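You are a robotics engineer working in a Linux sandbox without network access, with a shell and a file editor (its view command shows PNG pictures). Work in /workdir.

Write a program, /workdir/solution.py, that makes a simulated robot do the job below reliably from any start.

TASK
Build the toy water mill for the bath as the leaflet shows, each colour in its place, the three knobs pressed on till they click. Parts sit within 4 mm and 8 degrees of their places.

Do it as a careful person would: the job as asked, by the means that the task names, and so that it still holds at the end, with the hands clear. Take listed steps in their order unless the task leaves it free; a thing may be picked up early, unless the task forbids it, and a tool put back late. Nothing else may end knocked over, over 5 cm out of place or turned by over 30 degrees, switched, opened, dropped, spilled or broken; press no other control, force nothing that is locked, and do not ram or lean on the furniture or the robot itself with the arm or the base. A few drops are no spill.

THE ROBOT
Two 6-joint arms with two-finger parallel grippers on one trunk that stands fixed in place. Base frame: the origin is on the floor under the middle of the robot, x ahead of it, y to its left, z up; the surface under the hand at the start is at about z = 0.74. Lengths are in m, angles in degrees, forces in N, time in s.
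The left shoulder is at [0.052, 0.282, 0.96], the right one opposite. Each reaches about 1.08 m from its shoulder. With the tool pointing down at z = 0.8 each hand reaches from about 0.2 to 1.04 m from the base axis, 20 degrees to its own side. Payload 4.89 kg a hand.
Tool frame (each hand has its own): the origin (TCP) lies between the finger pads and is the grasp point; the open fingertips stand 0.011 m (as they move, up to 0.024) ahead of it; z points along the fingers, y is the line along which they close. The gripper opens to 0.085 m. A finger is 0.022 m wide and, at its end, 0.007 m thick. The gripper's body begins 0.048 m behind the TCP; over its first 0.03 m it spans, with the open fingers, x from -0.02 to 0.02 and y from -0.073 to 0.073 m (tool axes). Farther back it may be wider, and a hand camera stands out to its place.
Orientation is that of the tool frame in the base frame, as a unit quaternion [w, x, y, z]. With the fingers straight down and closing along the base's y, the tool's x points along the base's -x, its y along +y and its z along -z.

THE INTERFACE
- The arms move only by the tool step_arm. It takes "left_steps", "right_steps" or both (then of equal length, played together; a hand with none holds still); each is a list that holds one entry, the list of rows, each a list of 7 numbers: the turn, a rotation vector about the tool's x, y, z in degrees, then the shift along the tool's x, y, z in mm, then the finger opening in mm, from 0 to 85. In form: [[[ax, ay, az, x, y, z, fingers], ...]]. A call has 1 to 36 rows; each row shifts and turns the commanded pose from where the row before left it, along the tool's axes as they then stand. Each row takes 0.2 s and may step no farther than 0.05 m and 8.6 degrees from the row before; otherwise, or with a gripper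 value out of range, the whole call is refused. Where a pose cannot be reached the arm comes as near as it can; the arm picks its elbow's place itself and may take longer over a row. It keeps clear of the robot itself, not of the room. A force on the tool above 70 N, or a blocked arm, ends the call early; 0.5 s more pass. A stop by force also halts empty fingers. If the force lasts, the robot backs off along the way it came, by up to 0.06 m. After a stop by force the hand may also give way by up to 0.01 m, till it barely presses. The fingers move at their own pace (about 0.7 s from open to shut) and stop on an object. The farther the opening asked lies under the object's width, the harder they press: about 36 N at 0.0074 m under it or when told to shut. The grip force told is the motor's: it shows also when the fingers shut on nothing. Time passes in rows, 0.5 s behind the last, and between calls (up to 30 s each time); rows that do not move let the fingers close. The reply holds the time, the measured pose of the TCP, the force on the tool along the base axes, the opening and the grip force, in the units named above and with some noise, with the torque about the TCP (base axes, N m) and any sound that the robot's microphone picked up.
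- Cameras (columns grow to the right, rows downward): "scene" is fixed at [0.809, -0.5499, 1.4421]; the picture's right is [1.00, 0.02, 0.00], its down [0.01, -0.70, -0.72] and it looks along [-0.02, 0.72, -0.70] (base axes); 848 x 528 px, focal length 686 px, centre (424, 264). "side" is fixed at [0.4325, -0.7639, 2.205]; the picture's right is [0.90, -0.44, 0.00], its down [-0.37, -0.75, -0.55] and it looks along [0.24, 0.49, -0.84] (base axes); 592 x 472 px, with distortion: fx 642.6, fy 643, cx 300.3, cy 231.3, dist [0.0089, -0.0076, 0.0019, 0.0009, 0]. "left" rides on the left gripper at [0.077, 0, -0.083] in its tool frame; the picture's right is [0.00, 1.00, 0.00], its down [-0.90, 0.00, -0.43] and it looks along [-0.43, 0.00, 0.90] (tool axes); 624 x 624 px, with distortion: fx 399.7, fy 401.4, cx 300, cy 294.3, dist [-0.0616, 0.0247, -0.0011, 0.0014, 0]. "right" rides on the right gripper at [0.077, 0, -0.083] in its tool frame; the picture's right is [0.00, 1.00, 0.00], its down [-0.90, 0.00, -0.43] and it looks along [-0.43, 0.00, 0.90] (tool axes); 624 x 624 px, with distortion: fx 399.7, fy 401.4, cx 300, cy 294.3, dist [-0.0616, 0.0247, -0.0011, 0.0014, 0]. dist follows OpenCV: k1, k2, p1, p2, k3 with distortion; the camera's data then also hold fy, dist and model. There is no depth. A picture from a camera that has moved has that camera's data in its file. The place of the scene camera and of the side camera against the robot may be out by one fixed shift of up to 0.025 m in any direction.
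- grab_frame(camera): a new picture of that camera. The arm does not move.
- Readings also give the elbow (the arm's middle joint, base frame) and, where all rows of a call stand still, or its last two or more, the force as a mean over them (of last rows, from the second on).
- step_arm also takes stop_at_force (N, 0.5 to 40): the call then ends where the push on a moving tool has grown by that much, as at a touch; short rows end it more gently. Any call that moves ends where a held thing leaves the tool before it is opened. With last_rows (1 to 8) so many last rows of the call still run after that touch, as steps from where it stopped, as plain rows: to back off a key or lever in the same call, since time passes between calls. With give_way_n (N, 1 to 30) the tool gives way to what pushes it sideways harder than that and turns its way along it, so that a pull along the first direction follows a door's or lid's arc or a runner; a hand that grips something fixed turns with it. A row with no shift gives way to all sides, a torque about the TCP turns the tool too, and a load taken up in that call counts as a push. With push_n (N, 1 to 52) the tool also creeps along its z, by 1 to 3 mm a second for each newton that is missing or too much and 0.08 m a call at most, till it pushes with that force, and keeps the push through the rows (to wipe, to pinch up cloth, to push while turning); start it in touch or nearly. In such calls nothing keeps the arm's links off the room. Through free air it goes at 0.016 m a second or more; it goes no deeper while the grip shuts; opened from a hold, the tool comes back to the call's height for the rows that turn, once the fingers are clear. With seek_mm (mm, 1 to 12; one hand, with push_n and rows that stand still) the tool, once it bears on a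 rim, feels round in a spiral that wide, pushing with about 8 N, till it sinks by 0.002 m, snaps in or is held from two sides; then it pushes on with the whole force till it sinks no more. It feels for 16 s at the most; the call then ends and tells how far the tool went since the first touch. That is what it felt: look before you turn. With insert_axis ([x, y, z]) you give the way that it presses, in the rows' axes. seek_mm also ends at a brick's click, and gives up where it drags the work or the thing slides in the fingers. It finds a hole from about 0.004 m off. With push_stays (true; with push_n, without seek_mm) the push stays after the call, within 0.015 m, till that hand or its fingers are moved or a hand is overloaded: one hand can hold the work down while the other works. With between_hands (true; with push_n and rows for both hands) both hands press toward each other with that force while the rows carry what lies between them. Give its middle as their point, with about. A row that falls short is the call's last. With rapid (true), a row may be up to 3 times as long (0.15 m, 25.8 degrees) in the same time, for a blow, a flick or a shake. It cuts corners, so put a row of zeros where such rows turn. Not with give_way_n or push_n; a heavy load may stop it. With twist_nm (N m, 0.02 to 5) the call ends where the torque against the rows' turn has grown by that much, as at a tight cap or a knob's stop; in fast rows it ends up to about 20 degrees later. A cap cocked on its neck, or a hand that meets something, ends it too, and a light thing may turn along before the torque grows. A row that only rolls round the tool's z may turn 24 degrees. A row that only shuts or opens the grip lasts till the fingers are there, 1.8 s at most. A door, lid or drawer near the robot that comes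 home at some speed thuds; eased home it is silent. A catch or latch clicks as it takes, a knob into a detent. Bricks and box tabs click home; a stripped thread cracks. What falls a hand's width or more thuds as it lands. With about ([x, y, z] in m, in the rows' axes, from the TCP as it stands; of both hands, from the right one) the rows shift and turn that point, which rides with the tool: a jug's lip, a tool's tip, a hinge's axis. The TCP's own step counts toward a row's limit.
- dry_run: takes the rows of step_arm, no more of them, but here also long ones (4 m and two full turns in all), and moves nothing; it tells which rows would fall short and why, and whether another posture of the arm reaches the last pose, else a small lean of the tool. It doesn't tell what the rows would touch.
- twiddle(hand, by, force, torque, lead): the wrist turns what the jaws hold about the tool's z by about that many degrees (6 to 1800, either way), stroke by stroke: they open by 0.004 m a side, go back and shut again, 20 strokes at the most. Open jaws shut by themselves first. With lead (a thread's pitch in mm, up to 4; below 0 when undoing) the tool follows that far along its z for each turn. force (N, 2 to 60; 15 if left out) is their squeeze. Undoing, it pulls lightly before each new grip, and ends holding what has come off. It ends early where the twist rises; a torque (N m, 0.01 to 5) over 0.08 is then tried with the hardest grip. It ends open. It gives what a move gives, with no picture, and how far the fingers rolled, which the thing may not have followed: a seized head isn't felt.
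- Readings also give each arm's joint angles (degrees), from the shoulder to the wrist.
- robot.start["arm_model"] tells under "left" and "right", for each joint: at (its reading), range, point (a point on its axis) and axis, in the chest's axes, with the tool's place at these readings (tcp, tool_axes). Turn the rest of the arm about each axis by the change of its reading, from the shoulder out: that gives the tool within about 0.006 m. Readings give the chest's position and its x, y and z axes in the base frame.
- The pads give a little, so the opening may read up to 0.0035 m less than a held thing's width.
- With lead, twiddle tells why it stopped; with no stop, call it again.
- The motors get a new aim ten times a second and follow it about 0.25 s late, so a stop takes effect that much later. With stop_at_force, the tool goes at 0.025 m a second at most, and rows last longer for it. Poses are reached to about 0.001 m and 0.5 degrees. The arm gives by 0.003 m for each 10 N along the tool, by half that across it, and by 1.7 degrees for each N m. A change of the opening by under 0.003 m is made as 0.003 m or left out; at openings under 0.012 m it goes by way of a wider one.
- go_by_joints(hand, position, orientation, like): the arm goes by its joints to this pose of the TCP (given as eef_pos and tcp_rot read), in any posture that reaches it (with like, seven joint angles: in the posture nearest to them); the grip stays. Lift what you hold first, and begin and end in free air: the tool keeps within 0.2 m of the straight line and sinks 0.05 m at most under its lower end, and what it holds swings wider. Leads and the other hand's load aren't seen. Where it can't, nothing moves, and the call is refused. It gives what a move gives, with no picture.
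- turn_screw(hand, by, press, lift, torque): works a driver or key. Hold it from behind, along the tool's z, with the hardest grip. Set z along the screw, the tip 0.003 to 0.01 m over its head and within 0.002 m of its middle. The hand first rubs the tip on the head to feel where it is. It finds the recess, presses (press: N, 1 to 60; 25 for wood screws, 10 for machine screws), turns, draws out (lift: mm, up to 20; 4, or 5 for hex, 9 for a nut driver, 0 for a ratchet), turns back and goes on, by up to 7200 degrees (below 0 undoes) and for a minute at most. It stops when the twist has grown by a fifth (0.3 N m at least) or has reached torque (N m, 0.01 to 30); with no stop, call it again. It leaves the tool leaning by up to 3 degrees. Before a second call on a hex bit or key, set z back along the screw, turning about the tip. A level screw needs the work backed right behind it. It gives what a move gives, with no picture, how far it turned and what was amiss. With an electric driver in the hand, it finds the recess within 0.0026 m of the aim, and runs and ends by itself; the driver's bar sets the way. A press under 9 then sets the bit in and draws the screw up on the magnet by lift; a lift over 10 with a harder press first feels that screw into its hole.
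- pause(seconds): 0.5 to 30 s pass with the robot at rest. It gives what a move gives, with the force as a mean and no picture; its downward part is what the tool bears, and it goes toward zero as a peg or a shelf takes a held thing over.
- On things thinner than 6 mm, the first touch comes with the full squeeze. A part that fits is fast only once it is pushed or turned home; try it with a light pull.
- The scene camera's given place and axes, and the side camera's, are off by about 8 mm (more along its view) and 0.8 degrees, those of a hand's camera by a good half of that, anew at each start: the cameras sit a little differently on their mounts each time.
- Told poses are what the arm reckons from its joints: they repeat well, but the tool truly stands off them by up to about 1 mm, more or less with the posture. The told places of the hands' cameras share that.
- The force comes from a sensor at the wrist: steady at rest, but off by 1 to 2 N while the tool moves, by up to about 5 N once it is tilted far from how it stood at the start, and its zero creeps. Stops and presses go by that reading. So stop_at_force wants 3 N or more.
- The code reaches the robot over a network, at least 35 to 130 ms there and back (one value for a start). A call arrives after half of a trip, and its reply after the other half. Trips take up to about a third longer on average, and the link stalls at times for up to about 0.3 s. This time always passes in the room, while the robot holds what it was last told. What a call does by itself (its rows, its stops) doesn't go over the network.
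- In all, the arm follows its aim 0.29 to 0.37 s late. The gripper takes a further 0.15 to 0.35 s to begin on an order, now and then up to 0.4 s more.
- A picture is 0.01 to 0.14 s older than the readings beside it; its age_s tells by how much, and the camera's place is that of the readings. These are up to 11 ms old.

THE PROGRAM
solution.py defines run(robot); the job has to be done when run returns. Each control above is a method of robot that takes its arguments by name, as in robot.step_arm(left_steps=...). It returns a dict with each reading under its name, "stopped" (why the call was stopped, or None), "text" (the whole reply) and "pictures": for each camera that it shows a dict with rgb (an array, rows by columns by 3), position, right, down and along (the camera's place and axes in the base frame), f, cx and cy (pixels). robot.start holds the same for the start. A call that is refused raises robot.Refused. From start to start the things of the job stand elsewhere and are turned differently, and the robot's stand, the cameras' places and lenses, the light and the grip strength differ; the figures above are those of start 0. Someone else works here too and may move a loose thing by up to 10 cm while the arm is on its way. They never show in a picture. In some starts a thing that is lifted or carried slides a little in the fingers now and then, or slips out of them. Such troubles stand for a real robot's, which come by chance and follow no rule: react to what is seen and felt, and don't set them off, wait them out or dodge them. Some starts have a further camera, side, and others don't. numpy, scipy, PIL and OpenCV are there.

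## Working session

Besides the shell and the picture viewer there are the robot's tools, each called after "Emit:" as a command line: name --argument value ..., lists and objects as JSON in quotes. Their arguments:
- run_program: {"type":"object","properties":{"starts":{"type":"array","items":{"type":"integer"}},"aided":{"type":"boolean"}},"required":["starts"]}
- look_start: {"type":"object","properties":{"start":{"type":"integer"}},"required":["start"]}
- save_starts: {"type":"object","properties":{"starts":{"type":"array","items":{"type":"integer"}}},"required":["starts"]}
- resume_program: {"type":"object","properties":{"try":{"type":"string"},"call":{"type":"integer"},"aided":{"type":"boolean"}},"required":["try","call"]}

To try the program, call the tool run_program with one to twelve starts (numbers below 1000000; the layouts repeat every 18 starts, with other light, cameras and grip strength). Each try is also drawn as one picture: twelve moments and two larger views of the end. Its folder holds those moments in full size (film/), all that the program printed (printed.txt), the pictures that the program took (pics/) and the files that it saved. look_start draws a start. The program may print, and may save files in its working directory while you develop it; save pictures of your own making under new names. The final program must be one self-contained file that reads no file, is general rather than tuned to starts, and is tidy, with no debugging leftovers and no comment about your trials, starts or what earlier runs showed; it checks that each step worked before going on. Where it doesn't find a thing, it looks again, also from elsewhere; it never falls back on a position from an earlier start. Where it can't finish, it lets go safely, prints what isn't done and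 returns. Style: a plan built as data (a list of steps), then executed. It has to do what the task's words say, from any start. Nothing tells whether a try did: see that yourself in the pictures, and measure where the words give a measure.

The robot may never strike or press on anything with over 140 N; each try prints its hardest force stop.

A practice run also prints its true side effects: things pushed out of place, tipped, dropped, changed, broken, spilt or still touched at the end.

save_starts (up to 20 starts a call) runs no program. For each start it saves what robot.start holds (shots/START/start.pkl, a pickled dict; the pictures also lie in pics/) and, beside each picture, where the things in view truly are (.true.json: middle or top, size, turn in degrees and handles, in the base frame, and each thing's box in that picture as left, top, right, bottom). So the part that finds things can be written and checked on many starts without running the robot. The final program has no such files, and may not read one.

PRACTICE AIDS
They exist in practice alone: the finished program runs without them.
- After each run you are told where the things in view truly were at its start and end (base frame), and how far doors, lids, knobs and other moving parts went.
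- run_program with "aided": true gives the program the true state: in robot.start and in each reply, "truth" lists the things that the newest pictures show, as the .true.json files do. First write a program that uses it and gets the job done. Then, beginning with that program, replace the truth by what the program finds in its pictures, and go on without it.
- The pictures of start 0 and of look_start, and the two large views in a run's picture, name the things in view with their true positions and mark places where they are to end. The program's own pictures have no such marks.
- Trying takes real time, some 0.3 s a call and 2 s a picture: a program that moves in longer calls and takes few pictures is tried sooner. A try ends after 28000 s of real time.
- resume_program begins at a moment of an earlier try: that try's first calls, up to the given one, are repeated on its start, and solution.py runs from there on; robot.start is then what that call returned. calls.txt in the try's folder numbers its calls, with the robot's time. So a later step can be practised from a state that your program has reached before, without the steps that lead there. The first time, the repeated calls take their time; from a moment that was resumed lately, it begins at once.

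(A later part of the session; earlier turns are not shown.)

```bash
cd /workdir; cat src/30_vision.py src/40_search.py
```

```text
# ---------------------------------------------------------------------------------------------
# Pictures: colours, outlines and the fit of a pose to them.
# ---------------------------------------------------------------------------------------------

TABLE_TINT = np.array([0.75, 0.70, 0.61], np.float32)
# Per colour: its hue and the saturation at which it begins to count, in light and in deep shade; its hues' range.
HUES = {"red": ((4, 0.36), (-2, 0.86), 11), "orange": ((27, 0.55), (3, 0.9), 9), "yellow": ((52, 0.4), (20, 0.95), 10),
        "green": ((108, 0.26), (118, 0.4), 36), "teal": ((181, 0.26), (156, 0.4), 18),
        "blue": ((214, 0.26), (230, 0.4), 20), "purple": ((268, 0.22), (294, 0.22), 28),
        "pink": ((333, 0.22), (353, 0.4), 16)}


def ramp(values, low, high):
    return np.clip((values - low) / (high - low), 0, 1)


def sample(image, pixels):
    pixels = np.float32(pixels)
    return cv2.remap(image, pixels[..., 0], pixels[..., 1], cv2.INTER_LINEAR, borderMode=cv2.BORDER_REPLICATE)


class View:
    """A hand camera's picture, with the tool's pose and the finger opening at that time."""

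    def __init__(self, picture, tool, arm, opening):
        self.rgb, self.tool, self.arm, self.opening = picture["rgb"], tool, arm, opening
        self.focus = np.array([picture["f"], picture.get("fy", picture["f"])])
        self.centre = np.array([picture["cx"], picture["cy"]])
        self.distortion = np.array(picture.get("dist", np.zeros(5)))
        self.lens = np.array([[self.focus[0], 0, self.centre[0]], [0, self.focus[1], self.centre[1]], [0, 0, 1]])
        self.carried, self.maps = None, {}

    @property
    def camera(self):
        return self.tool @ self.arm.mount

    def rays(self):
        """The directions of a coarse grid of pixels, row by row."""
        rows, columns = np.mgrid[1.5:self.rgb.shape[0]:4, 1.5:self.rgb.shape[1]:4]
        flat = cv2.undistortPoints(np.c_[columns.ravel(), rows.ravel()][:, None], self.lens, self.distortion)
        return unit(np.c_[flat[:, 0], np.ones(len(flat))]) @ self.camera[:3, :3].T

    def cover(self, bodies):
        """The pixels that the (mesh, pose) pairs fill, with a small margin."""
        rays, (height, width) = self.rays(), self.rgb.shape[:2]
        met = np.zeros(len(rays), np.uint8)
        for mesh, pose in bodies:
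            met |= np.isfinite(mesh.cast(pose, self.camera[:3, 3], rays)[0])
        coarse = met.reshape(-1, (width + 2) // 4)
        return cv2.dilate(cv2.resize(coarse, (width, height), interpolation=cv2.INTER_NEAREST), np.ones((7, 7))) > 0

    @property
    def hand(self):
        return [(mesh, self.tool) for mesh in hand_meshes(round(self.opening))]

    def around(self, part, parts):
        """The other parts in this picture, with the one that the hand carried."""
        return [other for other in [*parts, self.carried] if other not in (part, None)]

    def project(self, points):
        """Pixels of points; those far outside the lens's field land far outside the picture."""
        local = apply(inverse(self.camera), points)
        flat = local[..., :2] / np.maximum(local[..., 2:], 1e-3)
        flat = np.clip(flat, -1.5, 1.5)
        x, y = flat[..., 0], flat[..., 1]
        k1, k2, p1, p2, k3 = self.distortion
        r2 = x * x + y * y
        scale = 1 + r2 * (k1 + r2 * (k2 + r2 * k3))
        bent = np.stack([x * scale + 2 * p1 * x * y + p2 * (r2 + 2 * x * x),
                         y * scale + 2 * p2 * x * y + p1 * (r2 + 2 * y * y)], -1)
        return bent * self.focus + self.centre

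    def shows(self, pixels, margin=0):
        return np.all((pixels > margin) & (pixels < np.array(self.rgb.shape[1::-1]) - 1 - margin), -1)

    @cached_property
    def image(self):
        return cv2.GaussianBlur(np.float32(self.rgb) * self.arm.gain / 255, (0, 0), 0.6)

    @cached_property
    def hsv(self):
        return cv2.split(cv2.cvtColor(cv2.GaussianBlur(self.image, (0, 0), 0.6), cv2.COLOR_RGB2HSV))

    @cached_property
    def tint(self):
        """Each pixel's saturation against that of the table around it, which shade raises and glare lowers."""
        hue, saturation, value = self.hsv
        tint = saturation / (0.138 + np.exp(-4 * value))
        coarse, usual = tint[::4, ::4], 0.7
        beige = (np.abs(hue[::4, ::4] - 42) < 22) & (coarse < 1.5) & (value[::4, ::4] > 0.25)
        for _ in range(2):
            table = np.float32(beige & (coarse > 0.65 * usual))
            total, weight = (cv2.GaussianBlur(layer, (0, 0), 10) for layer in (coarse * table, table))
            usual = (total + 0.02) / (weight + 0.02)
        return tint / cv2.resize(usual, tint.shape[::-1])

    def colour(self, name):
        """How surely each pixel has the colour, from 0 to 1."""
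        if name not in self.maps:
            hue, saturation, value = self.hsv
            if name == "white":
                share = ramp(self.tint, 0.8, 0.55) * ramp(value, 0.2, 0.35)
            elif name == "dark":
                share = ramp(value, 0.52, 0.42)
            else:
                (light, shade, width), dimness = HUES[name], np.exp(-4 * value)
                middle, least = (a + (b - a) * dimness for a, b in zip(light, shade))
                share = ramp(np.abs(wrapped(hue - middle)), width + 3, width - 3)
                share = share * ramp(saturation, least - 0.06, least + 0.06) * ramp(saturation * value, 0.03, 0.07)
            self.maps[name] = np.float32(share)
        return self.maps[name]

    def find_edges(self, pixels, normals, colour, backdrops, reach):
        """How far along each outward normal the colour ends or its backdrop's begins, in pixels, and how clearly."""
        steps = np.arange(-reach - 4.5, reach + 4.6, 0.5)
        lines = pixels[:, None] + steps[:, None] * normals[:, None]
        sideways = normals[:, None, ::-1] * [1, -1]
        shades = sum(sample(self.image, lines + k * sideways) for k in (-1, 0, 1)) / 3
        too_dark = 0.7 * ramp(shades.max(-1), 0.2, 0.12)
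        shares = np.array([np.maximum(sample(self.colour(colour), lines), too_dark), np.ones_like(too_dark)])
        for backdrop in set(backdrops) - {None}:
            shares[1, backdrops == backdrop] -= sample(self.colour(backdrop), lines[backdrops == backdrop])
        shares = ndimage.uniform_filter1d(shares, 5, axis=2)
        leaving = (np.roll(shares, 6, 2) - np.roll(shares, -6, 2)).max(0)
        change = np.roll(shades, -1, 1) - np.roll(shades, 1, 1)
        slope = norm(change - 0.4 * change.mean(-1, keepdims=True))
        peak = (slope >= np.roll(slope, 1, 1)) & (slope > np.roll(slope, -1, 1)) & (np.abs(steps) <= reach)
        clearness = peak * ramp(slope, 0.004, 0.05) * ramp(leaving, 0.15, 0.7)
        rank = clearness * slope ** 0.5 * (1 - 0.5 * (steps / reach) ** 2)
        rows, best = np.arange(len(pixels)), np.clip(rank.argmax(1), 1, len(steps) - 2)
        before, here, after = (slope[rows, best + k] for k in (-1, 0, 1))
        fine = (after - before) / np.maximum(2 * (2 * here - before - after), 1e-9)
        return steps[best] + 0.5 * np.clip(fine, -1, 1), clearness[rows, best]


def outline(part, pose, view, others):
    """Points of the part's visible outline, the directions that lead out of it, and the colours behind them."""
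    mesh, eye = part.mesh, view.camera[:3, 3]
    points, along, first, second = mesh.edges
    to_eye = apply(inverse(pose), eye) - points
    facing_first, facing_second = (np.sum(normal * to_eye, 1) > 0 for normal in (first, second))
    keep = np.flatnonzero((facing_first != facing_second) & (norm(np.cross(along, unit(to_eye))) > 0.3))
    pixels = view.project(apply(pose, points[keep]))
    keep = keep[view.shows(pixels, 8)]
    out = unit(np.cross(along[keep], to_eye[keep]))
    out *= np.sign(np.sum(out * (first[keep] + second[keep]), 1))[:, None]
    out *= norm(to_eye[keep])[:, None] / view.focus[0]
    probes = apply(pose, points[keep] + np.multiply.outer([-2.2, 0.4, 3.0], out))
    rays, depth = unit(probes - eye).reshape(-1, 3), norm(to_eye[keep])
    own, face = (result.reshape(3, -1) for result in mesh.cast(pose, eye, rays))
    front = np.where(facing_first[keep, None], first[keep], second[keep])
    clean = np.isfinite(own[0]) & np.isinf(own[1:]).all(0) & mesh.coloured[face[0]]
    clean &= np.sum(mesh.normals[face[0]] * front, 1) > 0.35
    others, rays = view.around(part, others), rays[np.tile(clean, 3)]
    bodies = view.hand + [(other.mesh, other.pose) for other in others]
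    met = np.array([body.cast(place, eye, rays)[0] for body, place in bodies]).reshape(len(bodies), 3, -1)
    behind = np.array([None] * len(view.hand) + [other.colour for other in others])[met.argmin(0)]
    free = (met.min((0, 1)) > depth[clean]) & (behind != part.colour).all(0)
    points, out = apply(pose, points[keep[clean][free]]), out[clean][free] @ pose[:3, :3].T
    _, spread = np.unique(np.round(view.project(points) / 3), axis=0, return_index=True)
    return points[spread], out[spread], behind[-1, free][spread]


def measure_edges(view, colour, reach, points, out, backdrops=()):
    """For points on edges: pixels moved outward per mm of shift, the gap to the picture's edge, its clearness."""
    if not len(points):
        return np.zeros((0, 3)), np.zeros(0), np.zeros(0)
    pixels = view.project(points)
    rate = np.stack([view.project(points + 0.05 * axis) - pixels for axis in (X, Y, Z)], -1) / 0.05
    normals = unit(np.einsum("nij,nj->ni", rate, out))
    return np.einsum("ni,nij->nj", normals, rate), *view.find_edges(pixels, normals, colour, backdrops, reach)


def robust_step(rows, so_far, freedom, reach):
    """Solves rows of (six slopes, gap, weight), discounting strays and allowing for blur that swells outlines.

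    Gives the step, the gaps that are left, and the step's uncertainty.
    """
    slopes, gaps, trust = np.c_[rows[:, :6], np.ones(len(rows))], rows[:, 6], rows[:, 7]
    trust = trust / max(2, trust.sum() / 30)
    prior, change = np.diag(np.r_[freedom, 0.5] ** -2.0), np.zeros(7)
    for scale in np.geomspace(reach, max(0.6, reach / 6), 8):
        weights = 4 * trust / (1 + ((gaps - slopes @ change) / scale) ** 2) ** 2
        information = slopes.T * weights @ slopes + prior
        change = np.linalg.solve(information, slopes.T * weights @ gaps - prior @ np.r_[so_far, 0])
    return change[:6], gaps - slopes @ change, np.sqrt(np.diag(np.linalg.inv(information)))[:6]


@dataclass
class Fit:
    """A fitted pose, how many outline points should show, how many do, and the pose's uncertainty."""
    pose: np.ndarray
    expected: int
    count: int
    spread: np.ndarray

    @property
    def support(self):
        return self.count / max(self.expected, 1)


def fit_part(part, pose, views, others, freedom, reaches=(10, 5, 2.5), axes=np.eye(3)):
    """Moves a pose till the part's outline lies on the pictures' edges.

    freedom holds the expected errors of the given pose: three shifts and three turns about the part's middle.
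    """
    start, pivot, step = pose, apply(pose, part.mesh.middle), np.zeros(6)
    for reach in reaches:
        rows = []
        for view in views:
            points, out, backdrops = outline(part, pose, view, others)
            pull, gaps, clearness = measure_edges(view, part.colour, reach, points, out, backdrops)
            twist = np.radians(np.cross(points - apply(pose, part.mesh.middle), pull))
            rows.append(np.c_[pull @ axes, twist @ axes, gaps, clearness])
        rows = np.vstack(rows)
        change, residues, spread = robust_step(rows, step, freedom, reach)
        step = step + change
        pose = moved(start, np.r_[axes @ step[:3], axes @ step[3:]], pivot)
    count = int(np.sum((rows[:, 7] > 0.2) & (np.abs(residues) < 1.5)))
    return Fit(pose, len(rows), count, spread)


def coverage(part, pose, views, others):
    """The share of the part's unhidden surface that has its colour; 0 if no picture shows more than a sliver."""
    points, coloured = part.mesh.surface(max(3, round(part.mesh.radius / 9)))
    points, shares = apply(pose, points[coloured]), []
    for view in views:
        eye, pixels = view.camera[:3, 3], view.project(points)
        inside = view.shows(pixels, 2)
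        rays, depth = unit(points[inside] - eye), norm(points[inside] - eye)
        bodies = view.hand + [(other.mesh, other.pose) for other in view.around(part, others)]
        free = part.mesh.cast(pose, eye, rays)[0] > depth - 0.5
        for mesh, place in bodies:
            free[free] = mesh.cast(place, eye, rays[free])[0] > depth[free] + 0.5
        if free.sum() > 0.06 * len(points):
            shares.append(sample(view.colour(part.colour), pixels[inside][free][None])[0])
    return np.concatenate(shares).mean() if shares else 0.0


def confirmed(part, fit, views, others):
    """Whether the pictures bear a fit out, by its outline and by its colour."""
    return fit.support > 0.4 and fit.count >= 15 and fit.support * coverage(part, fit.pose, views, others) > 0.3


# ---------------------------------------------------------------------------------------------
# Calibrating a hand's camera, and finding the parts.
# ---------------------------------------------------------------------------------------------

AREA_CORNER, AREA_CELLS, CELL = np.array([560.0, -560.0]), (200, 445), 3.0
# How far off a first guess at a pose may be: three shifts and three turns.
ON_TABLE, ANYHOW = (8, 8, 0.4, 0.1, 0.1, 8), (6, 6, 6, 10, 10, 10)


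def balance_colours(arm, views):
    """Sets the camera's gains so that the table has its usual tint."""
    spots = np.mgrid[640:960:4, -250:550:4, TABLE:TABLE + 1].reshape(3, -1).T
    shades = []
    for view in views:
        pixels = view.project(spots)
        columns, rows = np.int32(pixels[view.shows(pixels)]).T
        shades.append(view.rgb[rows, columns][~view.cover(view.hand)[rows, columns]] / 255)
    shades = np.vstack(shades)
    usual = np.median(shades, 0)
    alike = norm(unit(shades) - unit(usual)) < 0.06
    arm.gain = np.float32(TABLE_TINT / np.median(shades[alike], 0))


def fit_mount(arm, views, guess):
    """Moves the camera's mount from a guess till the hand's own edges fit; gives the share of them that do."""
    arm.mount = guess
    for reach in (45, 30, 16, 8, 4, 2.5):
        rows = []
        for view in views:
            points, out = hand_edges(view.opening)
            axes = view.tool[:3, :3]
            points = apply(view.tool, points)
            pull, gaps, clearness = measure_edges(view, "dark", reach, points, out @ axes.T)
            twist = np.radians(np.cross(points - view.camera[:3, 3], pull)) @ axes
            rows.append(np.c_[-pull @ axes, -twist, gaps, clearness][view.shows(view.project(points), 4)])
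        rows, so_far = np.vstack(rows), step_between(NOMINAL_MOUNT, arm.mount)
        change, residues, _ = robust_step(rows, so_far, (5, 5, 8, 1, 1, 1), reach)
        arm.mount = moved(arm.mount, change)
    return np.mean((rows[:, 7] > 0.2) & (np.abs(residues) < 1))


def calibrate_mount(arm, views):
    """Finds how the camera sits on the hand; gives the share of the hand's edges that bear it out."""
    fits = [(fit_mount(arm, views, NOMINAL_MOUNT @ shift(z=ahead)), arm.mount) for ahead in (0, -8, 8, -16, 16)]
    return fit_mount(arm, views, max(fits, key=lambda fit: fit[0])[1])


def occupancy(part, views, others, heights):
    """For each height above each cell of the table, how surely the pictures show the part's colour there."""
    total = np.zeros((len(heights), *AREA_CELLS, 2), np.float32)
    for view in views:
        same = [(other.mesh, other.pose) for other in view.around(part, others) if other.colour == part.colour]
        rest = [(other.mesh, other.pose) for other in view.around(part, others) if other.colour != part.colour]
        share = np.where(view.cover(same), 0.5, np.maximum(view.colour(part.colour), 0.45 * view.cover(rest)))
        seen = ~view.cover(view.hand)
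        image = cv2.undistort(np.float32(np.dstack([share * seen, seen])), view.lens, view.distortion)
        lens = view.lens @ inverse(view.camera)[:3]
        for layer, z in zip(total, heights):
            grid = lens @ [[0, CELL, AREA_CORNER[0]], [CELL, 0, AREA_CORNER[1]], [0, 0, TABLE + z], [0, 0, 1]]
            layer += cv2.warpPerspective(image, grid, AREA_CELLS[::-1], flags=cv2.INTER_LINEAR | cv2.WARP_INVERSE_MAP)
    return (total[..., 0] + 0.01) / (total[..., 1] + 0.025)


@lru_cache(maxsize=None)
def probes(mesh):
    """Points on a body's coloured surface, and points of a shell around it."""
    points, coloured = mesh.surface(max(3, round(mesh.radius / 9)))
    random = np.random.default_rng(0)
    cloud = random.uniform(mesh.low - 8, mesh.high + 8, (6000, 3))
    outside = (cloud @ mesh.hull.equations[:, :3].T + mesh.hull.equations[:, 3]).max(1)
    return random.permutation(points[coloured])[:220], cloud[(outside > 3.5) & (outside < 7)][:220]


def table_guesses(volume, inside, shell, poses):
    """Slides each pose over the table to where its inside points are occupied and its shell isn't."""
    margin = int(np.abs(apply_each(poses, shell)).max() / CELL) + 3
    cells = np.argwhere(cv2.dilate(volume.max(0), np.ones((7, 7))) > 0.7)
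    volume = np.pad(volume, [(0, 0), (margin, margin), (margin, margin)], constant_values=0.3)
    strides = np.array(volume.strides) // volume.itemsize

    def mean(at, points):
        offsets = np.int64(np.round(points[points[:, 2] > -1][:, [2, 0, 1]] / CELL)) @ strides
        return volume.ravel()[((at + margin) @ strides[1:])[:, None] + offsets].mean(1)

    found = []
    for pose in poses:
        likely = cells[mean(cells, apply(pose, inside[:10])) > 0.55]
        scores = mean(likely, apply(pose, inside)) - mean(likely, apply(pose, shell))
        for k in np.argsort(-scores)[:max(12, 150 // len(poses))]:
            found.append((scores[k], shift(*(AREA_CORNER + CELL * likely[k]), TABLE) @ pose))
    return [pose for score, pose in sorted(found, key=lambda entry: -entry[0]) if score > 0.12]


def lying_guesses(part, views, others, rest):
    """The poses, lying in this way, at which the part best explains the pictures' colours."""
    inside, shell = probes(part.mesh)
    volume = occupancy(part, views, others, np.arange(0, apply(rest, shell)[:, 2].max() + CELL, CELL))
    still = part.shape.turned and abs(rest[2, 2]) > 0.99
    spins = turns(Z, 1 if still else int(np.clip(1.3 * part.mesh.radius, 24, 120)))
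    best = []
    for pose in table_guesses(volume, inside, shell, spins @ rest):
        if all(mismatch(part.shape, pose, other) > 4 + 0.2 * part.mesh.radius for other in best):
            best.append(pose)
        if len(best) == 4:
            break
    return best


def free_guesses(part, views, others):
    """Poses on or against other parts that explain the pictures' colours, bred from random ones."""
    mesh, random = part.mesh, np.random.default_rng(0)
    volume = occupancy(part, views, others, np.arange(0, 240, CELL)).transpose(1, 2, 0)
    corner, (inside, shell) = np.r_[AREA_CORNER, TABLE], probes(mesh)

    def mean(middles, spins, points):
        places = (middles[:, None] + (points - mesh.middle) @ spins.transpose(0, 2, 1) - corner) / CELL
        return ndimage.map_coordinates(volume, np.moveaxis(places, -1, 0), order=0, cval=0.3).mean(1)

    dense = ndimage.uniform_filter(volume, 3) + ndimage.uniform_filter(volume, int(min(mesh.radius, 35) / 2))
    peaks = np.argwhere((dense == ndimage.maximum_filter(dense, 11)) & (dense > 1.1))
    peaks, found = corner + CELL * peaks[np.argsort(-dense[tuple(peaks.T)])], []
    props = [(other.kind, other.points(8)) for other in others]
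    props = np.vstack([points[points[:, 2] < TABLE + 15] if kind == "leaflet" else points for kind, points in props])
    for peak in peaks[KDTree(props).query(peaks)[0] < mesh.radius + 10][:6].repeat(2, axis=0):
        middles, spins = np.tile(peak, (30, 1)), Rotation.random(30, random).as_matrix()
        for spread in np.geomspace(1, 0.04, 9):
            change = Rotation.from_rotvec(random.normal(0, spread, (600, 3))).as_matrix()
            middles = middles.repeat(20, axis=0) + random.normal(0, spread * mesh.radius / 2, (600, 3))
            spins = change @ spins.repeat(20, axis=0)
            scores = mean(middles, spins, inside) - mean(middles, spins, shell)
            best = np.argsort(-scores)[:30]
            middles, spins = middles[best], spins[best]
        pose = shift(*(middles[0] - spins[0] @ mesh.middle))
        pose[:3, :3] = spins[0]
        found.append((scores.max(), pose))
    best = [pose for score, pose in sorted(found, key=lambda entry: -entry[0])[:4] if score > 0.1]
    return best + [part.levelled(pose, [rest])[0] for pose in best[:3] for rest in part.shape.rests]


def is_possible(part, pose, others):
    """Whether the part could lie at this pose without being sunk into the table or into another part."""
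    points = apply(pose, probes(part.mesh)[0])
    sunk, eyes = points[:, 2] < TABLE - 3, points.mean(0) + np.outer([-500, 500], Z)
    for other in others:
        sunk |= np.all([other.mesh.cast(other.pose, eye, unit(points - eye))[0] < norm(points - eye) - 2
                        for eye in eyes], 0)
    return sunk.mean() < 0.15


def find(part, views, others, fallen=False, hints=()):
    """Looks for the part upright on the table or, if it may have fallen, anywhere. Gives its fit, or None."""
    fits = {}

    def attempt(pose, freedom):
        if freedom is ANYHOW:
            pose = fit_part(part, pose, views, others, ANYHOW, (20,)).pose
        fit = fit_part(part, pose, views, others, freedom, (12, 6, 2.5))
        if is_possible(part, fit.pose, others):
            merit = fit.support * np.sqrt(fit.count) * coverage(part, fit.pose, views, others)
            fits[merit * (1 if freedom is ON_TABLE else 0.9)] = fit

    def leader():
        return [fits[max(fits)].pose] if fits else []

    for rest in part.shape.rests if fallen else part.shape.rests[:1]:
        for pose in lying_guesses(part, views, others, rest):
            attempt(pose, ON_TABLE)
    for pose in leader():
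        attempt(turned_round(part, pose), ON_TABLE)
    if fallen:
        for pose in [*hints, *free_guesses(part, views, others), *leader()]:
            attempt(pose, ANYHOW)
        for pose, tilt in itertools.product([*hints, *leader()], level(circle(25, 5), 0)):
            attempt(moved(pose, np.r_[0, 0, 0, tilt], apply(pose, part.mesh.middle)), ANYHOW)
    return fits[max(fits)] if fits and confirmed(part, fits[max(fits)], views, others) else None


def find_leaflet(leaflet, views):
    """The leaflet's pose, from the white edge along its foot; None if it isn't seen."""
    along = np.random.default_rng(0).uniform(-0.5, 0.5, 120) * LEAFLET_WIDTH
    inside = np.c_[along, np.full(120, 4), np.zeros(120)]
    ends = np.c_[np.sign(along) * (LEAFLET_WIDTH / 2 + 8) + along / 10, inside[:, 1:]]
    shell = np.vstack([inside - 8 * Y, ends[:30]])
    poses = np.array([turn(Z, yaw) for yaw in range(-140, -40)])
    return next(iter(table_guesses(occupancy(leaflet, views, [], [0]), inside, shell, poses)), None)


def turned_round(part, pose):
    return moved(pose, np.r_[0, 0, 0, 180 * Z], apply(pose, part.mesh.middle))


def buoy_peg_relief(views, pose):
    """How much the pictures change across the base's buoy peg, were the base at this pose."""
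    points, changes = apply(pose, Mesh([peg(*BUOY_PEG)]).surface(1.5)[0]), []
    for view in views:
        pixels = view.project(points)
        if view.shows(pixels, 3).all() and sample(view.colour("blue"), pixels[None]).mean() > 0.9:
            slopes = np.hypot(*np.gradient(np.log(view.hsv[2] + 0.05)))
            changes.append(sample(slopes, pixels[None]).mean())
    return np.median(changes) if changes else 0.0


def hole_contrast(knob, poses, views):
    """How well the pictures bear out a dark hole in the knob's foot, for each of these poses."""
    hole, rim = (apply_each(poses, level(circle(radius, 12), 0)) for radius in (4.3, 8.6))
    total = np.zeros(len(poses))
    for view in views:
        facing = np.sum(unit(poses[:, :3, 3] - view.camera[:3, 3]) * poses[:, :3, 2], 1)
        dark, light = (sample(view.hsv[2], view.project(ring)) for ring in (hole, rim))
        contrast = np.percentile(1 - dark / (light + 0.01), 25, axis=1)
        seen = sample(view.colour(knob.colour), view.project(rim)).mean(1)
        total += ramp(facing, 0.15, 0.4) * ramp(seen, 0.75, 0.95) * (contrast - 0.04)
    return total


def turned_by_hole(knob, pose, views):
    """A knob's outline is much the same from all sides: turns its pose by the hole, or upright if none shows."""
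    middles = apply(pose, knob.mesh.middle) + list(itertools.product((-1.5, 0, 1.5), repeat=3))
    tilts = np.array([spin @ turn(Y, tilt) for tilt in range(60, 181, 15) for spin in turns(Z, 48)])
    poses = np.vstack([shift(*middle) @ tilts @ shift(*-knob.mesh.middle) for middle in middles])
    contrast = hole_contrast(knob, poses, views)
    return poses[contrast.argmax()] if contrast.max() > 0.04 else shift(*middles.mean(0) - knob.mesh.middle)


def mismatch(shape, pose, other):
    """How far two poses of a shape lie apart, at its worst corner and but for its symmetry."""
    corners = shape.mesh.corners
    return norm(apply_each(pose @ shape.twins, corners) - apply(other, corners)).max(1).min()
```

```bash
cd /workdir; cat dev/h_log.py dev/h_drop.py dev/rp.py
```

```text
# development harness: logs everything to out.txt / log.pkl
import pickle, sys, time, traceback, builtins
np.set_printoptions(precision=2, suppress=True, linewidth=250)
_OUT = open('out.txt', 'w', buffering=1); _LOG = []; _S = dict(calls=0, truth=None, b=None, t=0, seen={})
def _p(*a): builtins.print(*a, file=_OUT)
def print(*a): builtins.print(*a); _p('PRINT', *a)
_NAMES={'water mill base':'base','long mill bridge':'long bridge','short mill bridge':'short bridge','mill spinner':'spinner','mill sieve':'sieve','toy buoy':'buoy'}
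def _kind(t): return _NAMES.get(t['name']) or t['name'].replace(' mill','').replace(' paddle','')
def _true(kind, mid):
    th=[t for t in (_S['truth'] or []) if _kind(t)==kind]
    if not th: return ''
    t=min(th,key=lambda t:norm(np.array(t['centre'])*1000-mid)); return 'true-est %s tilt %s yaw %s'%(np.array(t['centre'])*1000-mid,t['tilt'],t['yaw'])
class _Robot:
    def __init__(s, r): s.r=r; s.start=r.start; s.Refused=r.Refused
    def step_arm(s, **k):
        r=s.r.step_arm(**k); _S['calls']+=1; side='left' if 'left_steps' in k else 'right'; _S['t']=r['time_s']
        _LOG.append(('step',k,{a:b for a,b in r.items() if a not in ('pictures','truth')}))
        extra=[l for l in r['text'].split('\n') if not l.startswith(('time_s','left_','right_','chest','truth')) and 'joints allow' not in l]
        _p('  #%d t%.0f %s n%d %s'%(_S['calls'],r['time_s'],side[0],len(k[side+'_steps'][0]),k.get('stop_at_force','')),np.array(r[side+'_eef_pos'])*1000,'F',r.get(side+'_mean force') or r[side+'_wrist_force'],'w %.1f'%(1000*r[side+'_grip_width']),' '.join(extra)[:230].replace("the force on the tool changed by as much as was asked; the commanded pose now lies on the row's line, as far along as the tool got",'TOUCH'))
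        return r
    def grab_frame(s, **k):
        r=s.r.grab_frame(**k); _S['calls']+=1; _S['truth']=r.get('truth')
        if isinstance(_S['truth'],dict): _S['truth']=_S['truth'].get('things')
        _LOG.append(('grab',k,{'pictures':{c:{a:(b if a!='rgb' else cv2.imencode('.png',b)[1]) for a,b in p.items()} for c,p in r['pictures'].items()},'truth':_S['truth']}))
        _p('  #%d LOOK'%_S['calls'],k['camera'],'pic',sum(l[0]=='grab' for l in _LOG)-1,*[l for l in r['text'].split('\n') if 'heard' in l])
        b=_S['b']
        for t in _S['truth'] or []:
            kd=_kind(t); ps=[p for p in b.world.known if p.kind==kd]
            if ps and not (b.hold and b.hold.part.kind==kd):
                d=min(norm(p.middle-np.array(t['centre'])*1000) for p in ps)
                if d>6 and _S['seen'].get(kd)!=round(d/5): _S['seen'][kd]=round(d/5); _p('    OFF',kd,'%.0f'%d,t['centre'],t['tilt'],t['yaw'])
        return r
_fh=Builder.follow_held
def _follow_held(self,view):
    p0=view.carried.pose; _depth[0]+=1; _fh(self,view); _depth[0]-=1; c=view.carried; d=step_between(p0,c.pose); d[:3]=c.middle-apply(p0,c.mesh.middle)
    f=_fit(c,c.pose,[view],self.world.known,STEADY,(2.5,)); _p('    SLID' if norm(d[:3])>2 or norm(d[3:])>2 else '    held',c.kind,'%d/%d'%(f.count,f.expected),'d',d,_true(c.kind,c.middle))
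Builder.follow_held=_follow_held
_fit=fit_part; _depth=[0]
def fit_part(part,pose,views,others,freedom,*a):
    f=_fit(part,pose,views,others,freedom,*a)
    if not _depth[0]:
        mid=apply(f.pose,part.mesh.middle); d=step_between(pose,f.pose); d[:3]=mid-apply(pose,part.mesh.middle)
        _p('    fit',part.kind,'v%d'%len(views),'%d/%d'%(f.count,f.expected),'cov %.2f'%coverage(part,f.pose,views,others),'at',mid.round(1),'d',d,_true(part.kind,mid))
    return f
_find=find
def find(part,views,*a):
    t=time.time(); _depth[0]+=1; f=_find(part,views,*a); _depth[0]-=1
    _p('    find',part.kind,f and ('%d/%d'%(f.count,f.expected),apply(f.pose,part.mesh.middle).round(1),f.pose[2,:3],_true(part.kind,apply(f.pose,part.mesh.middle))),'%.1fs'%(time.time()-t)); return f
_sip=World.seen_in_place
def _seen(self,step,views):
    _depth[0]+=1; r=_sip(self,step,views); _depth[0]-=1; p=self.built[step.name]; f=_fit(p,p.pose,views,self.known,STEADY,(2.5,)); pl=self.place_of(step)
    _p('    check',step.name,r,'v%d %d/%d cov %.2f'%(len(views),f.count,f.expected,coverage(p,p.pose,views,self.known)),'off',p.middle-apply(pl,p.mesh.middle),_true(p.kind,p.middle)); return r
World.seen_in_place=_seen
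def _wrap(name,show=lambda *a,**k:''):
    f=getattr(Builder,name)
    def g(self,*a,**k):
        _S['b']=self; _p(name.upper(),show(*a,**k),'real %.0f'%(time.time()-_S['t0'])); return f(self,*a,**k)
    setattr(Builder,name,g)
_perf=Builder.perform
def _perform(self,step):
    if not self.hold:
        w=self.world
        _ST[_S['calls']]=dict(arms=[(a.mount,a.gain,a.aim,a.opening) for a in self.arms],loose=[(p.kind,p.pose) for p in w.loose],built={n:(p.kind,p.pose) for n,p in w.built.items()},leaflet=w.leaflet.pose,clicked=set(self.clicked),start={k:v for k,v in self.arms[0].robot.start.items() if k not in ('pictures','truth')})
        pickle.dump(_ST,open('states.pkl','wb')); pickle.dump((self.arms[0].robot.start,_LOG),open('log.pkl','wb'))
    return _perf(self,step)
_ST={}; Builder.perform=_perform
def _lean(T): return '%.0f/%.0f'%(np.degrees(np.arcsin(-T[2,0])),wrapped(heading(T[:,1])-90))
_wrap('perform',lambda s:'%s call %d'%(s.name,_S['calls'])); _wrap('take',lambda p,c:'%s %s cost %.1f w %.0f bite %s %s>%s'%(p.kind,c.arm.side,c.cost,c.grasp.grip.width,c.grasp.bite,_lean(p.pose@c.start_twin@c.grasp.tool),_lean(c.stop.release@c.end_twin@c.grasp.tool)))
for _n in 'make_way shove insert press release survey put_down inspect track_down'.split(): _wrap(_n)
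_move=Arm.move
def _mv(self,w,*a,**k):
    ok=_move(self,w,*a,**k); _OUT.seek(_OUT.tell()-1); _p(' g-p',step_between(self.pose,w[-1])[:3].round(1)); return ok
Arm.move=_mv
_run=run
def run(robot):
    _S['t0']=time.time()
    try:
        if 'arm_model' not in robot.start or robot.start['time_s']>1:
            d,c=open('/workdir/dev/resume.txt').read().split(); st=pickle.load(open('/workdir/runs/%s/states.pkl'%d,'rb'))[int(c)]; _S['calls']=int(c)
            r=_Robot(robot); r.start={**st['start'],**{k:v for k,v in robot.start.items() if k!='arm_model'}}; _init=Builder.__init__; _sv=Builder.survey
            def init(self,robot):
                _init(self,robot); self.calibrated=set(self.arms); w=self.world; self.clicked=st['clicked']
                for a,(a.mount,a.gain,a.aim,a.opening) in zip(self.arms,st['arms']): pass
                w.loose=[Part(*e) for e in st['loose']]; w.built={n:Part(*e) for n,e in st['built'].items()}; w.base=w.built['base']; w.leaflet.pose=st['leaflet']
            def sv(self): Builder.survey=_sv
            Builder.__init__=init; Builder.survey=sv; _run(r)
        else: _run(_Robot(robot))
    except Exception: _p(traceback.format_exc()); builtins.print(traceback.format_exc()[-700:])
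    pickle.dump((robot.start,_LOG),open('log.pkl','wb')); builtins.print('real %.0f'%(time.time()-_S['t0']))
# development harness: lets go of carried things at random, to practise the recovery (goes after h_log.py)
_RNG=np.random.default_rng(); _D=dict(hold=None,left=None,n=0); _P_DROP=0.3; _MAX_DROPS=10; _ONLY=None
_sa=_Robot.step_arm
def _step(s,**k):
    b=_S['b']; h=b and b.hold
    if h is not _D['hold']:
        p=_P_DROP if _ONLY is None else _ONLY.get(h.part.kind,0) if h else 0
        _D['hold']=h; _D['left']=int(_RNG.uniform(3,34)) if h and _RNG.random()<p and _D['n']<_MAX_DROPS else None
    key=[a for a in k if a.endswith('_steps')][0]; rows=k[key][0]
    if h and _D['left'] is not None and key.startswith(h.arm.side) and len(rows)>1:
        if _D['left']>=len(rows): _D['left']-=len(rows)
        else:
            i=_D['left']; _D['left']=None; _D['n']+=1; w=rows[-1][6]; wide=min(85.,w+20)
            rows=[r[:6]+[wide if j>=i else w] for j,r in enumerate(rows[:i+3])]
            _p('FORCED DROP',h.part.kind,'row',i)
            r=_sa(s,**{key:[rows]}); s.r.pause(seconds=1.5); _S['calls']+=1
            z=apply(h.pose,h.part.mesh.middle); _p('   at',np.array(r[h.arm.side+'_eef_pos'])*1000)
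            r=dict(_sa(s,**{key:[[[0.]*6+[w]]]})); r['stopped']='forced'; return r
    return _sa(s,**k)
_Robot.step_arm=_step
# replay helper: views of a logged run
from sv import *
class Run:
    def __init__(s,name):
        s.dir='/workdir/runs/'+[d for d in sorted(os.listdir('/workdir/runs')) if d.startswith(name)][0]
        s.start,s.log=pickle.load(open(s.dir+'/log.pkl','rb'))
        s.arms={k:Arm(NS(start=s.start),k) for k in ('left','right')}; s.V=[]; s.T=[]; s.at=[]
        for i,(kind,k,r) in enumerate(s.log):
            if kind=='step':
                for a in s.arms.values(): a.read(r)
            elif kind=='grab':
                c=k['camera']; a=s.arms[c]; p=dict(r['pictures'][c]); p['rgb']=cv2.imdecode(p['rgb'],1)
                a.robot=NS(grab_frame=lambda camera,p=p:{'pictures':{camera:p},'text':''}); s.V.append(a.look()); s.T.append(r['truth']); s.at.append(i+1)
    def calib(s,groups=((0,1,2,3),(4,5,6))):
        for g in groups:
            vs=[s.V[i] for i in g]; balance_colours(vs[0].arm,vs); q=calibrate_mount(vs[0].arm,vs)
        return s
    def parts(s,i):
        o=[]
        for t in s.T[i] or []:
            k=kind_of(t['name'])
            if k in KINDS:
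                p=Part(k); R=turn(Z,t['yaw']); p.pose=shift(*np.array(t['centre'])*1000)@R@shift(*-p.mesh.middle); p.tilt=t['tilt']; o.append(p)
        return o
    def img(s,i): return np.ascontiguousarray(s.V[i].rgb[...,::-1])
def draw(img,view,part,pose,others=(),col=(255,0,255),scale=1):
    pts=outline(part,pose,view,others)[0]
    for u,v in view.project(pts): cv2.circle(img,(int(((u+.5)*scale-.5)*16),int(((v+.5)*scale-.5)*16)),14,col,-1,cv2.LINE_AA,4)
    return img
def overlay(v,p,pose,others,box=None,scale=2):
    img=cv2.resize(np.uint8(np.clip(v.image[...,::-1],0,1)**0.6*255),None,fx=scale,fy=scale,interpolation=cv2.INTER_CUBIC)
    pts,out,bk=outline(p,pose,v,others); _,g,c=measure_edges(v,p.colour,2.5,pts,out,bk); px=v.project(pts)
    for (u,w),gg,cc in zip(px,g,c): cv2.circle(img,(int(((u+.5)*scale-.5)*16),int(((w+.5)*scale-.5)*16)),20,(0,255,0) if cc>.2 and abs(gg)<1.5 else (0,0,255) if cc>.2 else (255,0,255),-1,cv2.LINE_AA,4)
    if box is None:
        c=v.project(apply(pose,p.mesh.middle)).astype(int); box=(max(c[1]-150,0),max(c[0]-110,0),300,220)
    return img[box[0]*scale:(box[0]+box[2])*scale,box[1]*scale:(box[1]+box[3])*scale]
def world_at(R,call):
    s=pickle.load(open(R.dir+'/states.pkl','rb'))[call]
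    w=World(); w.leaflet.pose=s['leaflet'];w.loose=[Part(*e) for e in s['loose']]; w.built={n:Part(*e) for n,e in s['built'].items()}; w.base=w.built['base']; return w
```

```bash
cd /workdir/runs; grep -n -B14 -A6 "was stopped on its way" 014_start14/out.txt | cut -c1-220; echo ------; grep -n -B10 -A3 "was stopped on its way" 014_start3/out.txt | cut -c1-220
```

```text
248-PERFORM pink wheel call 131 real 327
249-TAKE pink wheel left cost 2.7 w 58 bite 12 30/-8>30/-0 real 329
250-  #132 t325 l n19  [ 841.  -176.7  876.5] F [0.8, 0.52, 0.81] w 69.5  g-p [ 0.7 -0.3  1.3]
251-  #133 LOOK left pic 45
252-    fit pink wheel v1 105/120 cov 0.76 at [ 845.9 -176.8  765.4] d [ 0.48  0.69 -0.04  0.01 -0.01  0.25] true-est [-0.93 -0.18  0.6 ] tilt 0 yaw -98.0
253-  #134 t331 l n6 6 [ 842.7 -176.4  772.1] F [0.98, 0.28, 0.96] w 69.5  g-p [-0.6  0.1 -0. ]
254-  #135 LOOK left pic 46
255-    fit pink wheel v1 35/116 cov 0.20 at [ 845.4 -176.6  765.4] d [-0.51  0.27  0.    0.01 -0.01 -0.09] true-est [-0.42 -0.45  0.56] tilt 0 yaw -98.0
256-  #136 t332 l n1  [ 842.6 -176.5  772.3] F [1.01, 0.3, 1.21] w 58.0 
257-INSERT  real 337
258-FORCED DROP pink wheel row 5
259-  #137 t334 l n8  [ 842.9 -176.4  794.1] F [1.1, 0.6, 0.2] w 72.0 
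260-   at [ 842.9 -176.4  794.1]
261-  #139 t338 l n1  [ 842.9 -176.5  794.4] F [1.14, 0.7, 0.86] w 58.0  g-p [-0.8  0.2 -0.4]
262:PRINT Trouble: the left hand was stopped on its way
263-PUT_DOWN  real 342
264-  #140 t340 l n3  [ 842.9 -176.5  794.4] F [1.1, 0.71, 0.78] w 58.0  g-p [-0.2  0.3 -0.4]
265-  #141 LOOK left pic 47
266-    held pink wheel 6/92 d [0. 0. 0. 0. 0. 0.] true-est [ 10.41  -2.16 -21.74] tilt 60 yaw -95.0
267-  #142 t341 l n4 6 [ 843.1 -176.3  794.5] F [1.2, 0.4, 1.7] w 58.0 stopped in row 2 (left hand): TOUCH g-p [ -0.4   0.1 -13.4]
268-PUT_DOWN  real 345
------
207-    fit long bridge v1 311/363 cov 0.96 at [668.2 141.1 764.6] d [-0.32  0.1  -0.45  0.05  0.02 -0.42] true-est [ 0.81 -0.1   0.45] tilt 0 yaw -76.0
208-  #112 t279 l n7 6 [658.5 179.9 763. ] F [0.46, 0.13, 0.56] w 62.3  g-p [ 0.3  0.1 -0.3]
209-  #113 LOOK left pic 38
210-    fit long bridge v1 234/297 cov 0.97 at [668.3 140.2 764.4] d [ 0.1  -0.86 -0.59  0.05  0.03  0.03] true-est [0.71 0.76 0.59] tilt 0 yaw -76.0
211-  #114 t281 l n1  [658.5 179.9 763.2] F [0.51, 0.21, 0.87] w 50.0 
212-INSERT  real 292
213-FORCED DROP long bridge row 7
214-  #115 t284 l n9  [658.3 180.2 786.1] F [-0.1, 0.47, 0.16] w 63.3 
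215-   at [658.3 180.2 786.1]
216-  #117 t288 l n1  [658.5 180.2 786.4] F [-0.12, 0.42, 0.33] w 48.5  g-p [ 0.3 -0.2 -0.6]
217:PRINT Trouble: the left hand was stopped on its way
218-PUT_DOWN  real 297
219-  #118 t289 l n3  [658.5 180.2 786.4] F [0.16, 0.19, 0.51] w 48.5  g-p [ 0.2 -0.3 -0.7]
220-  #119 LOOK left pic 39
```

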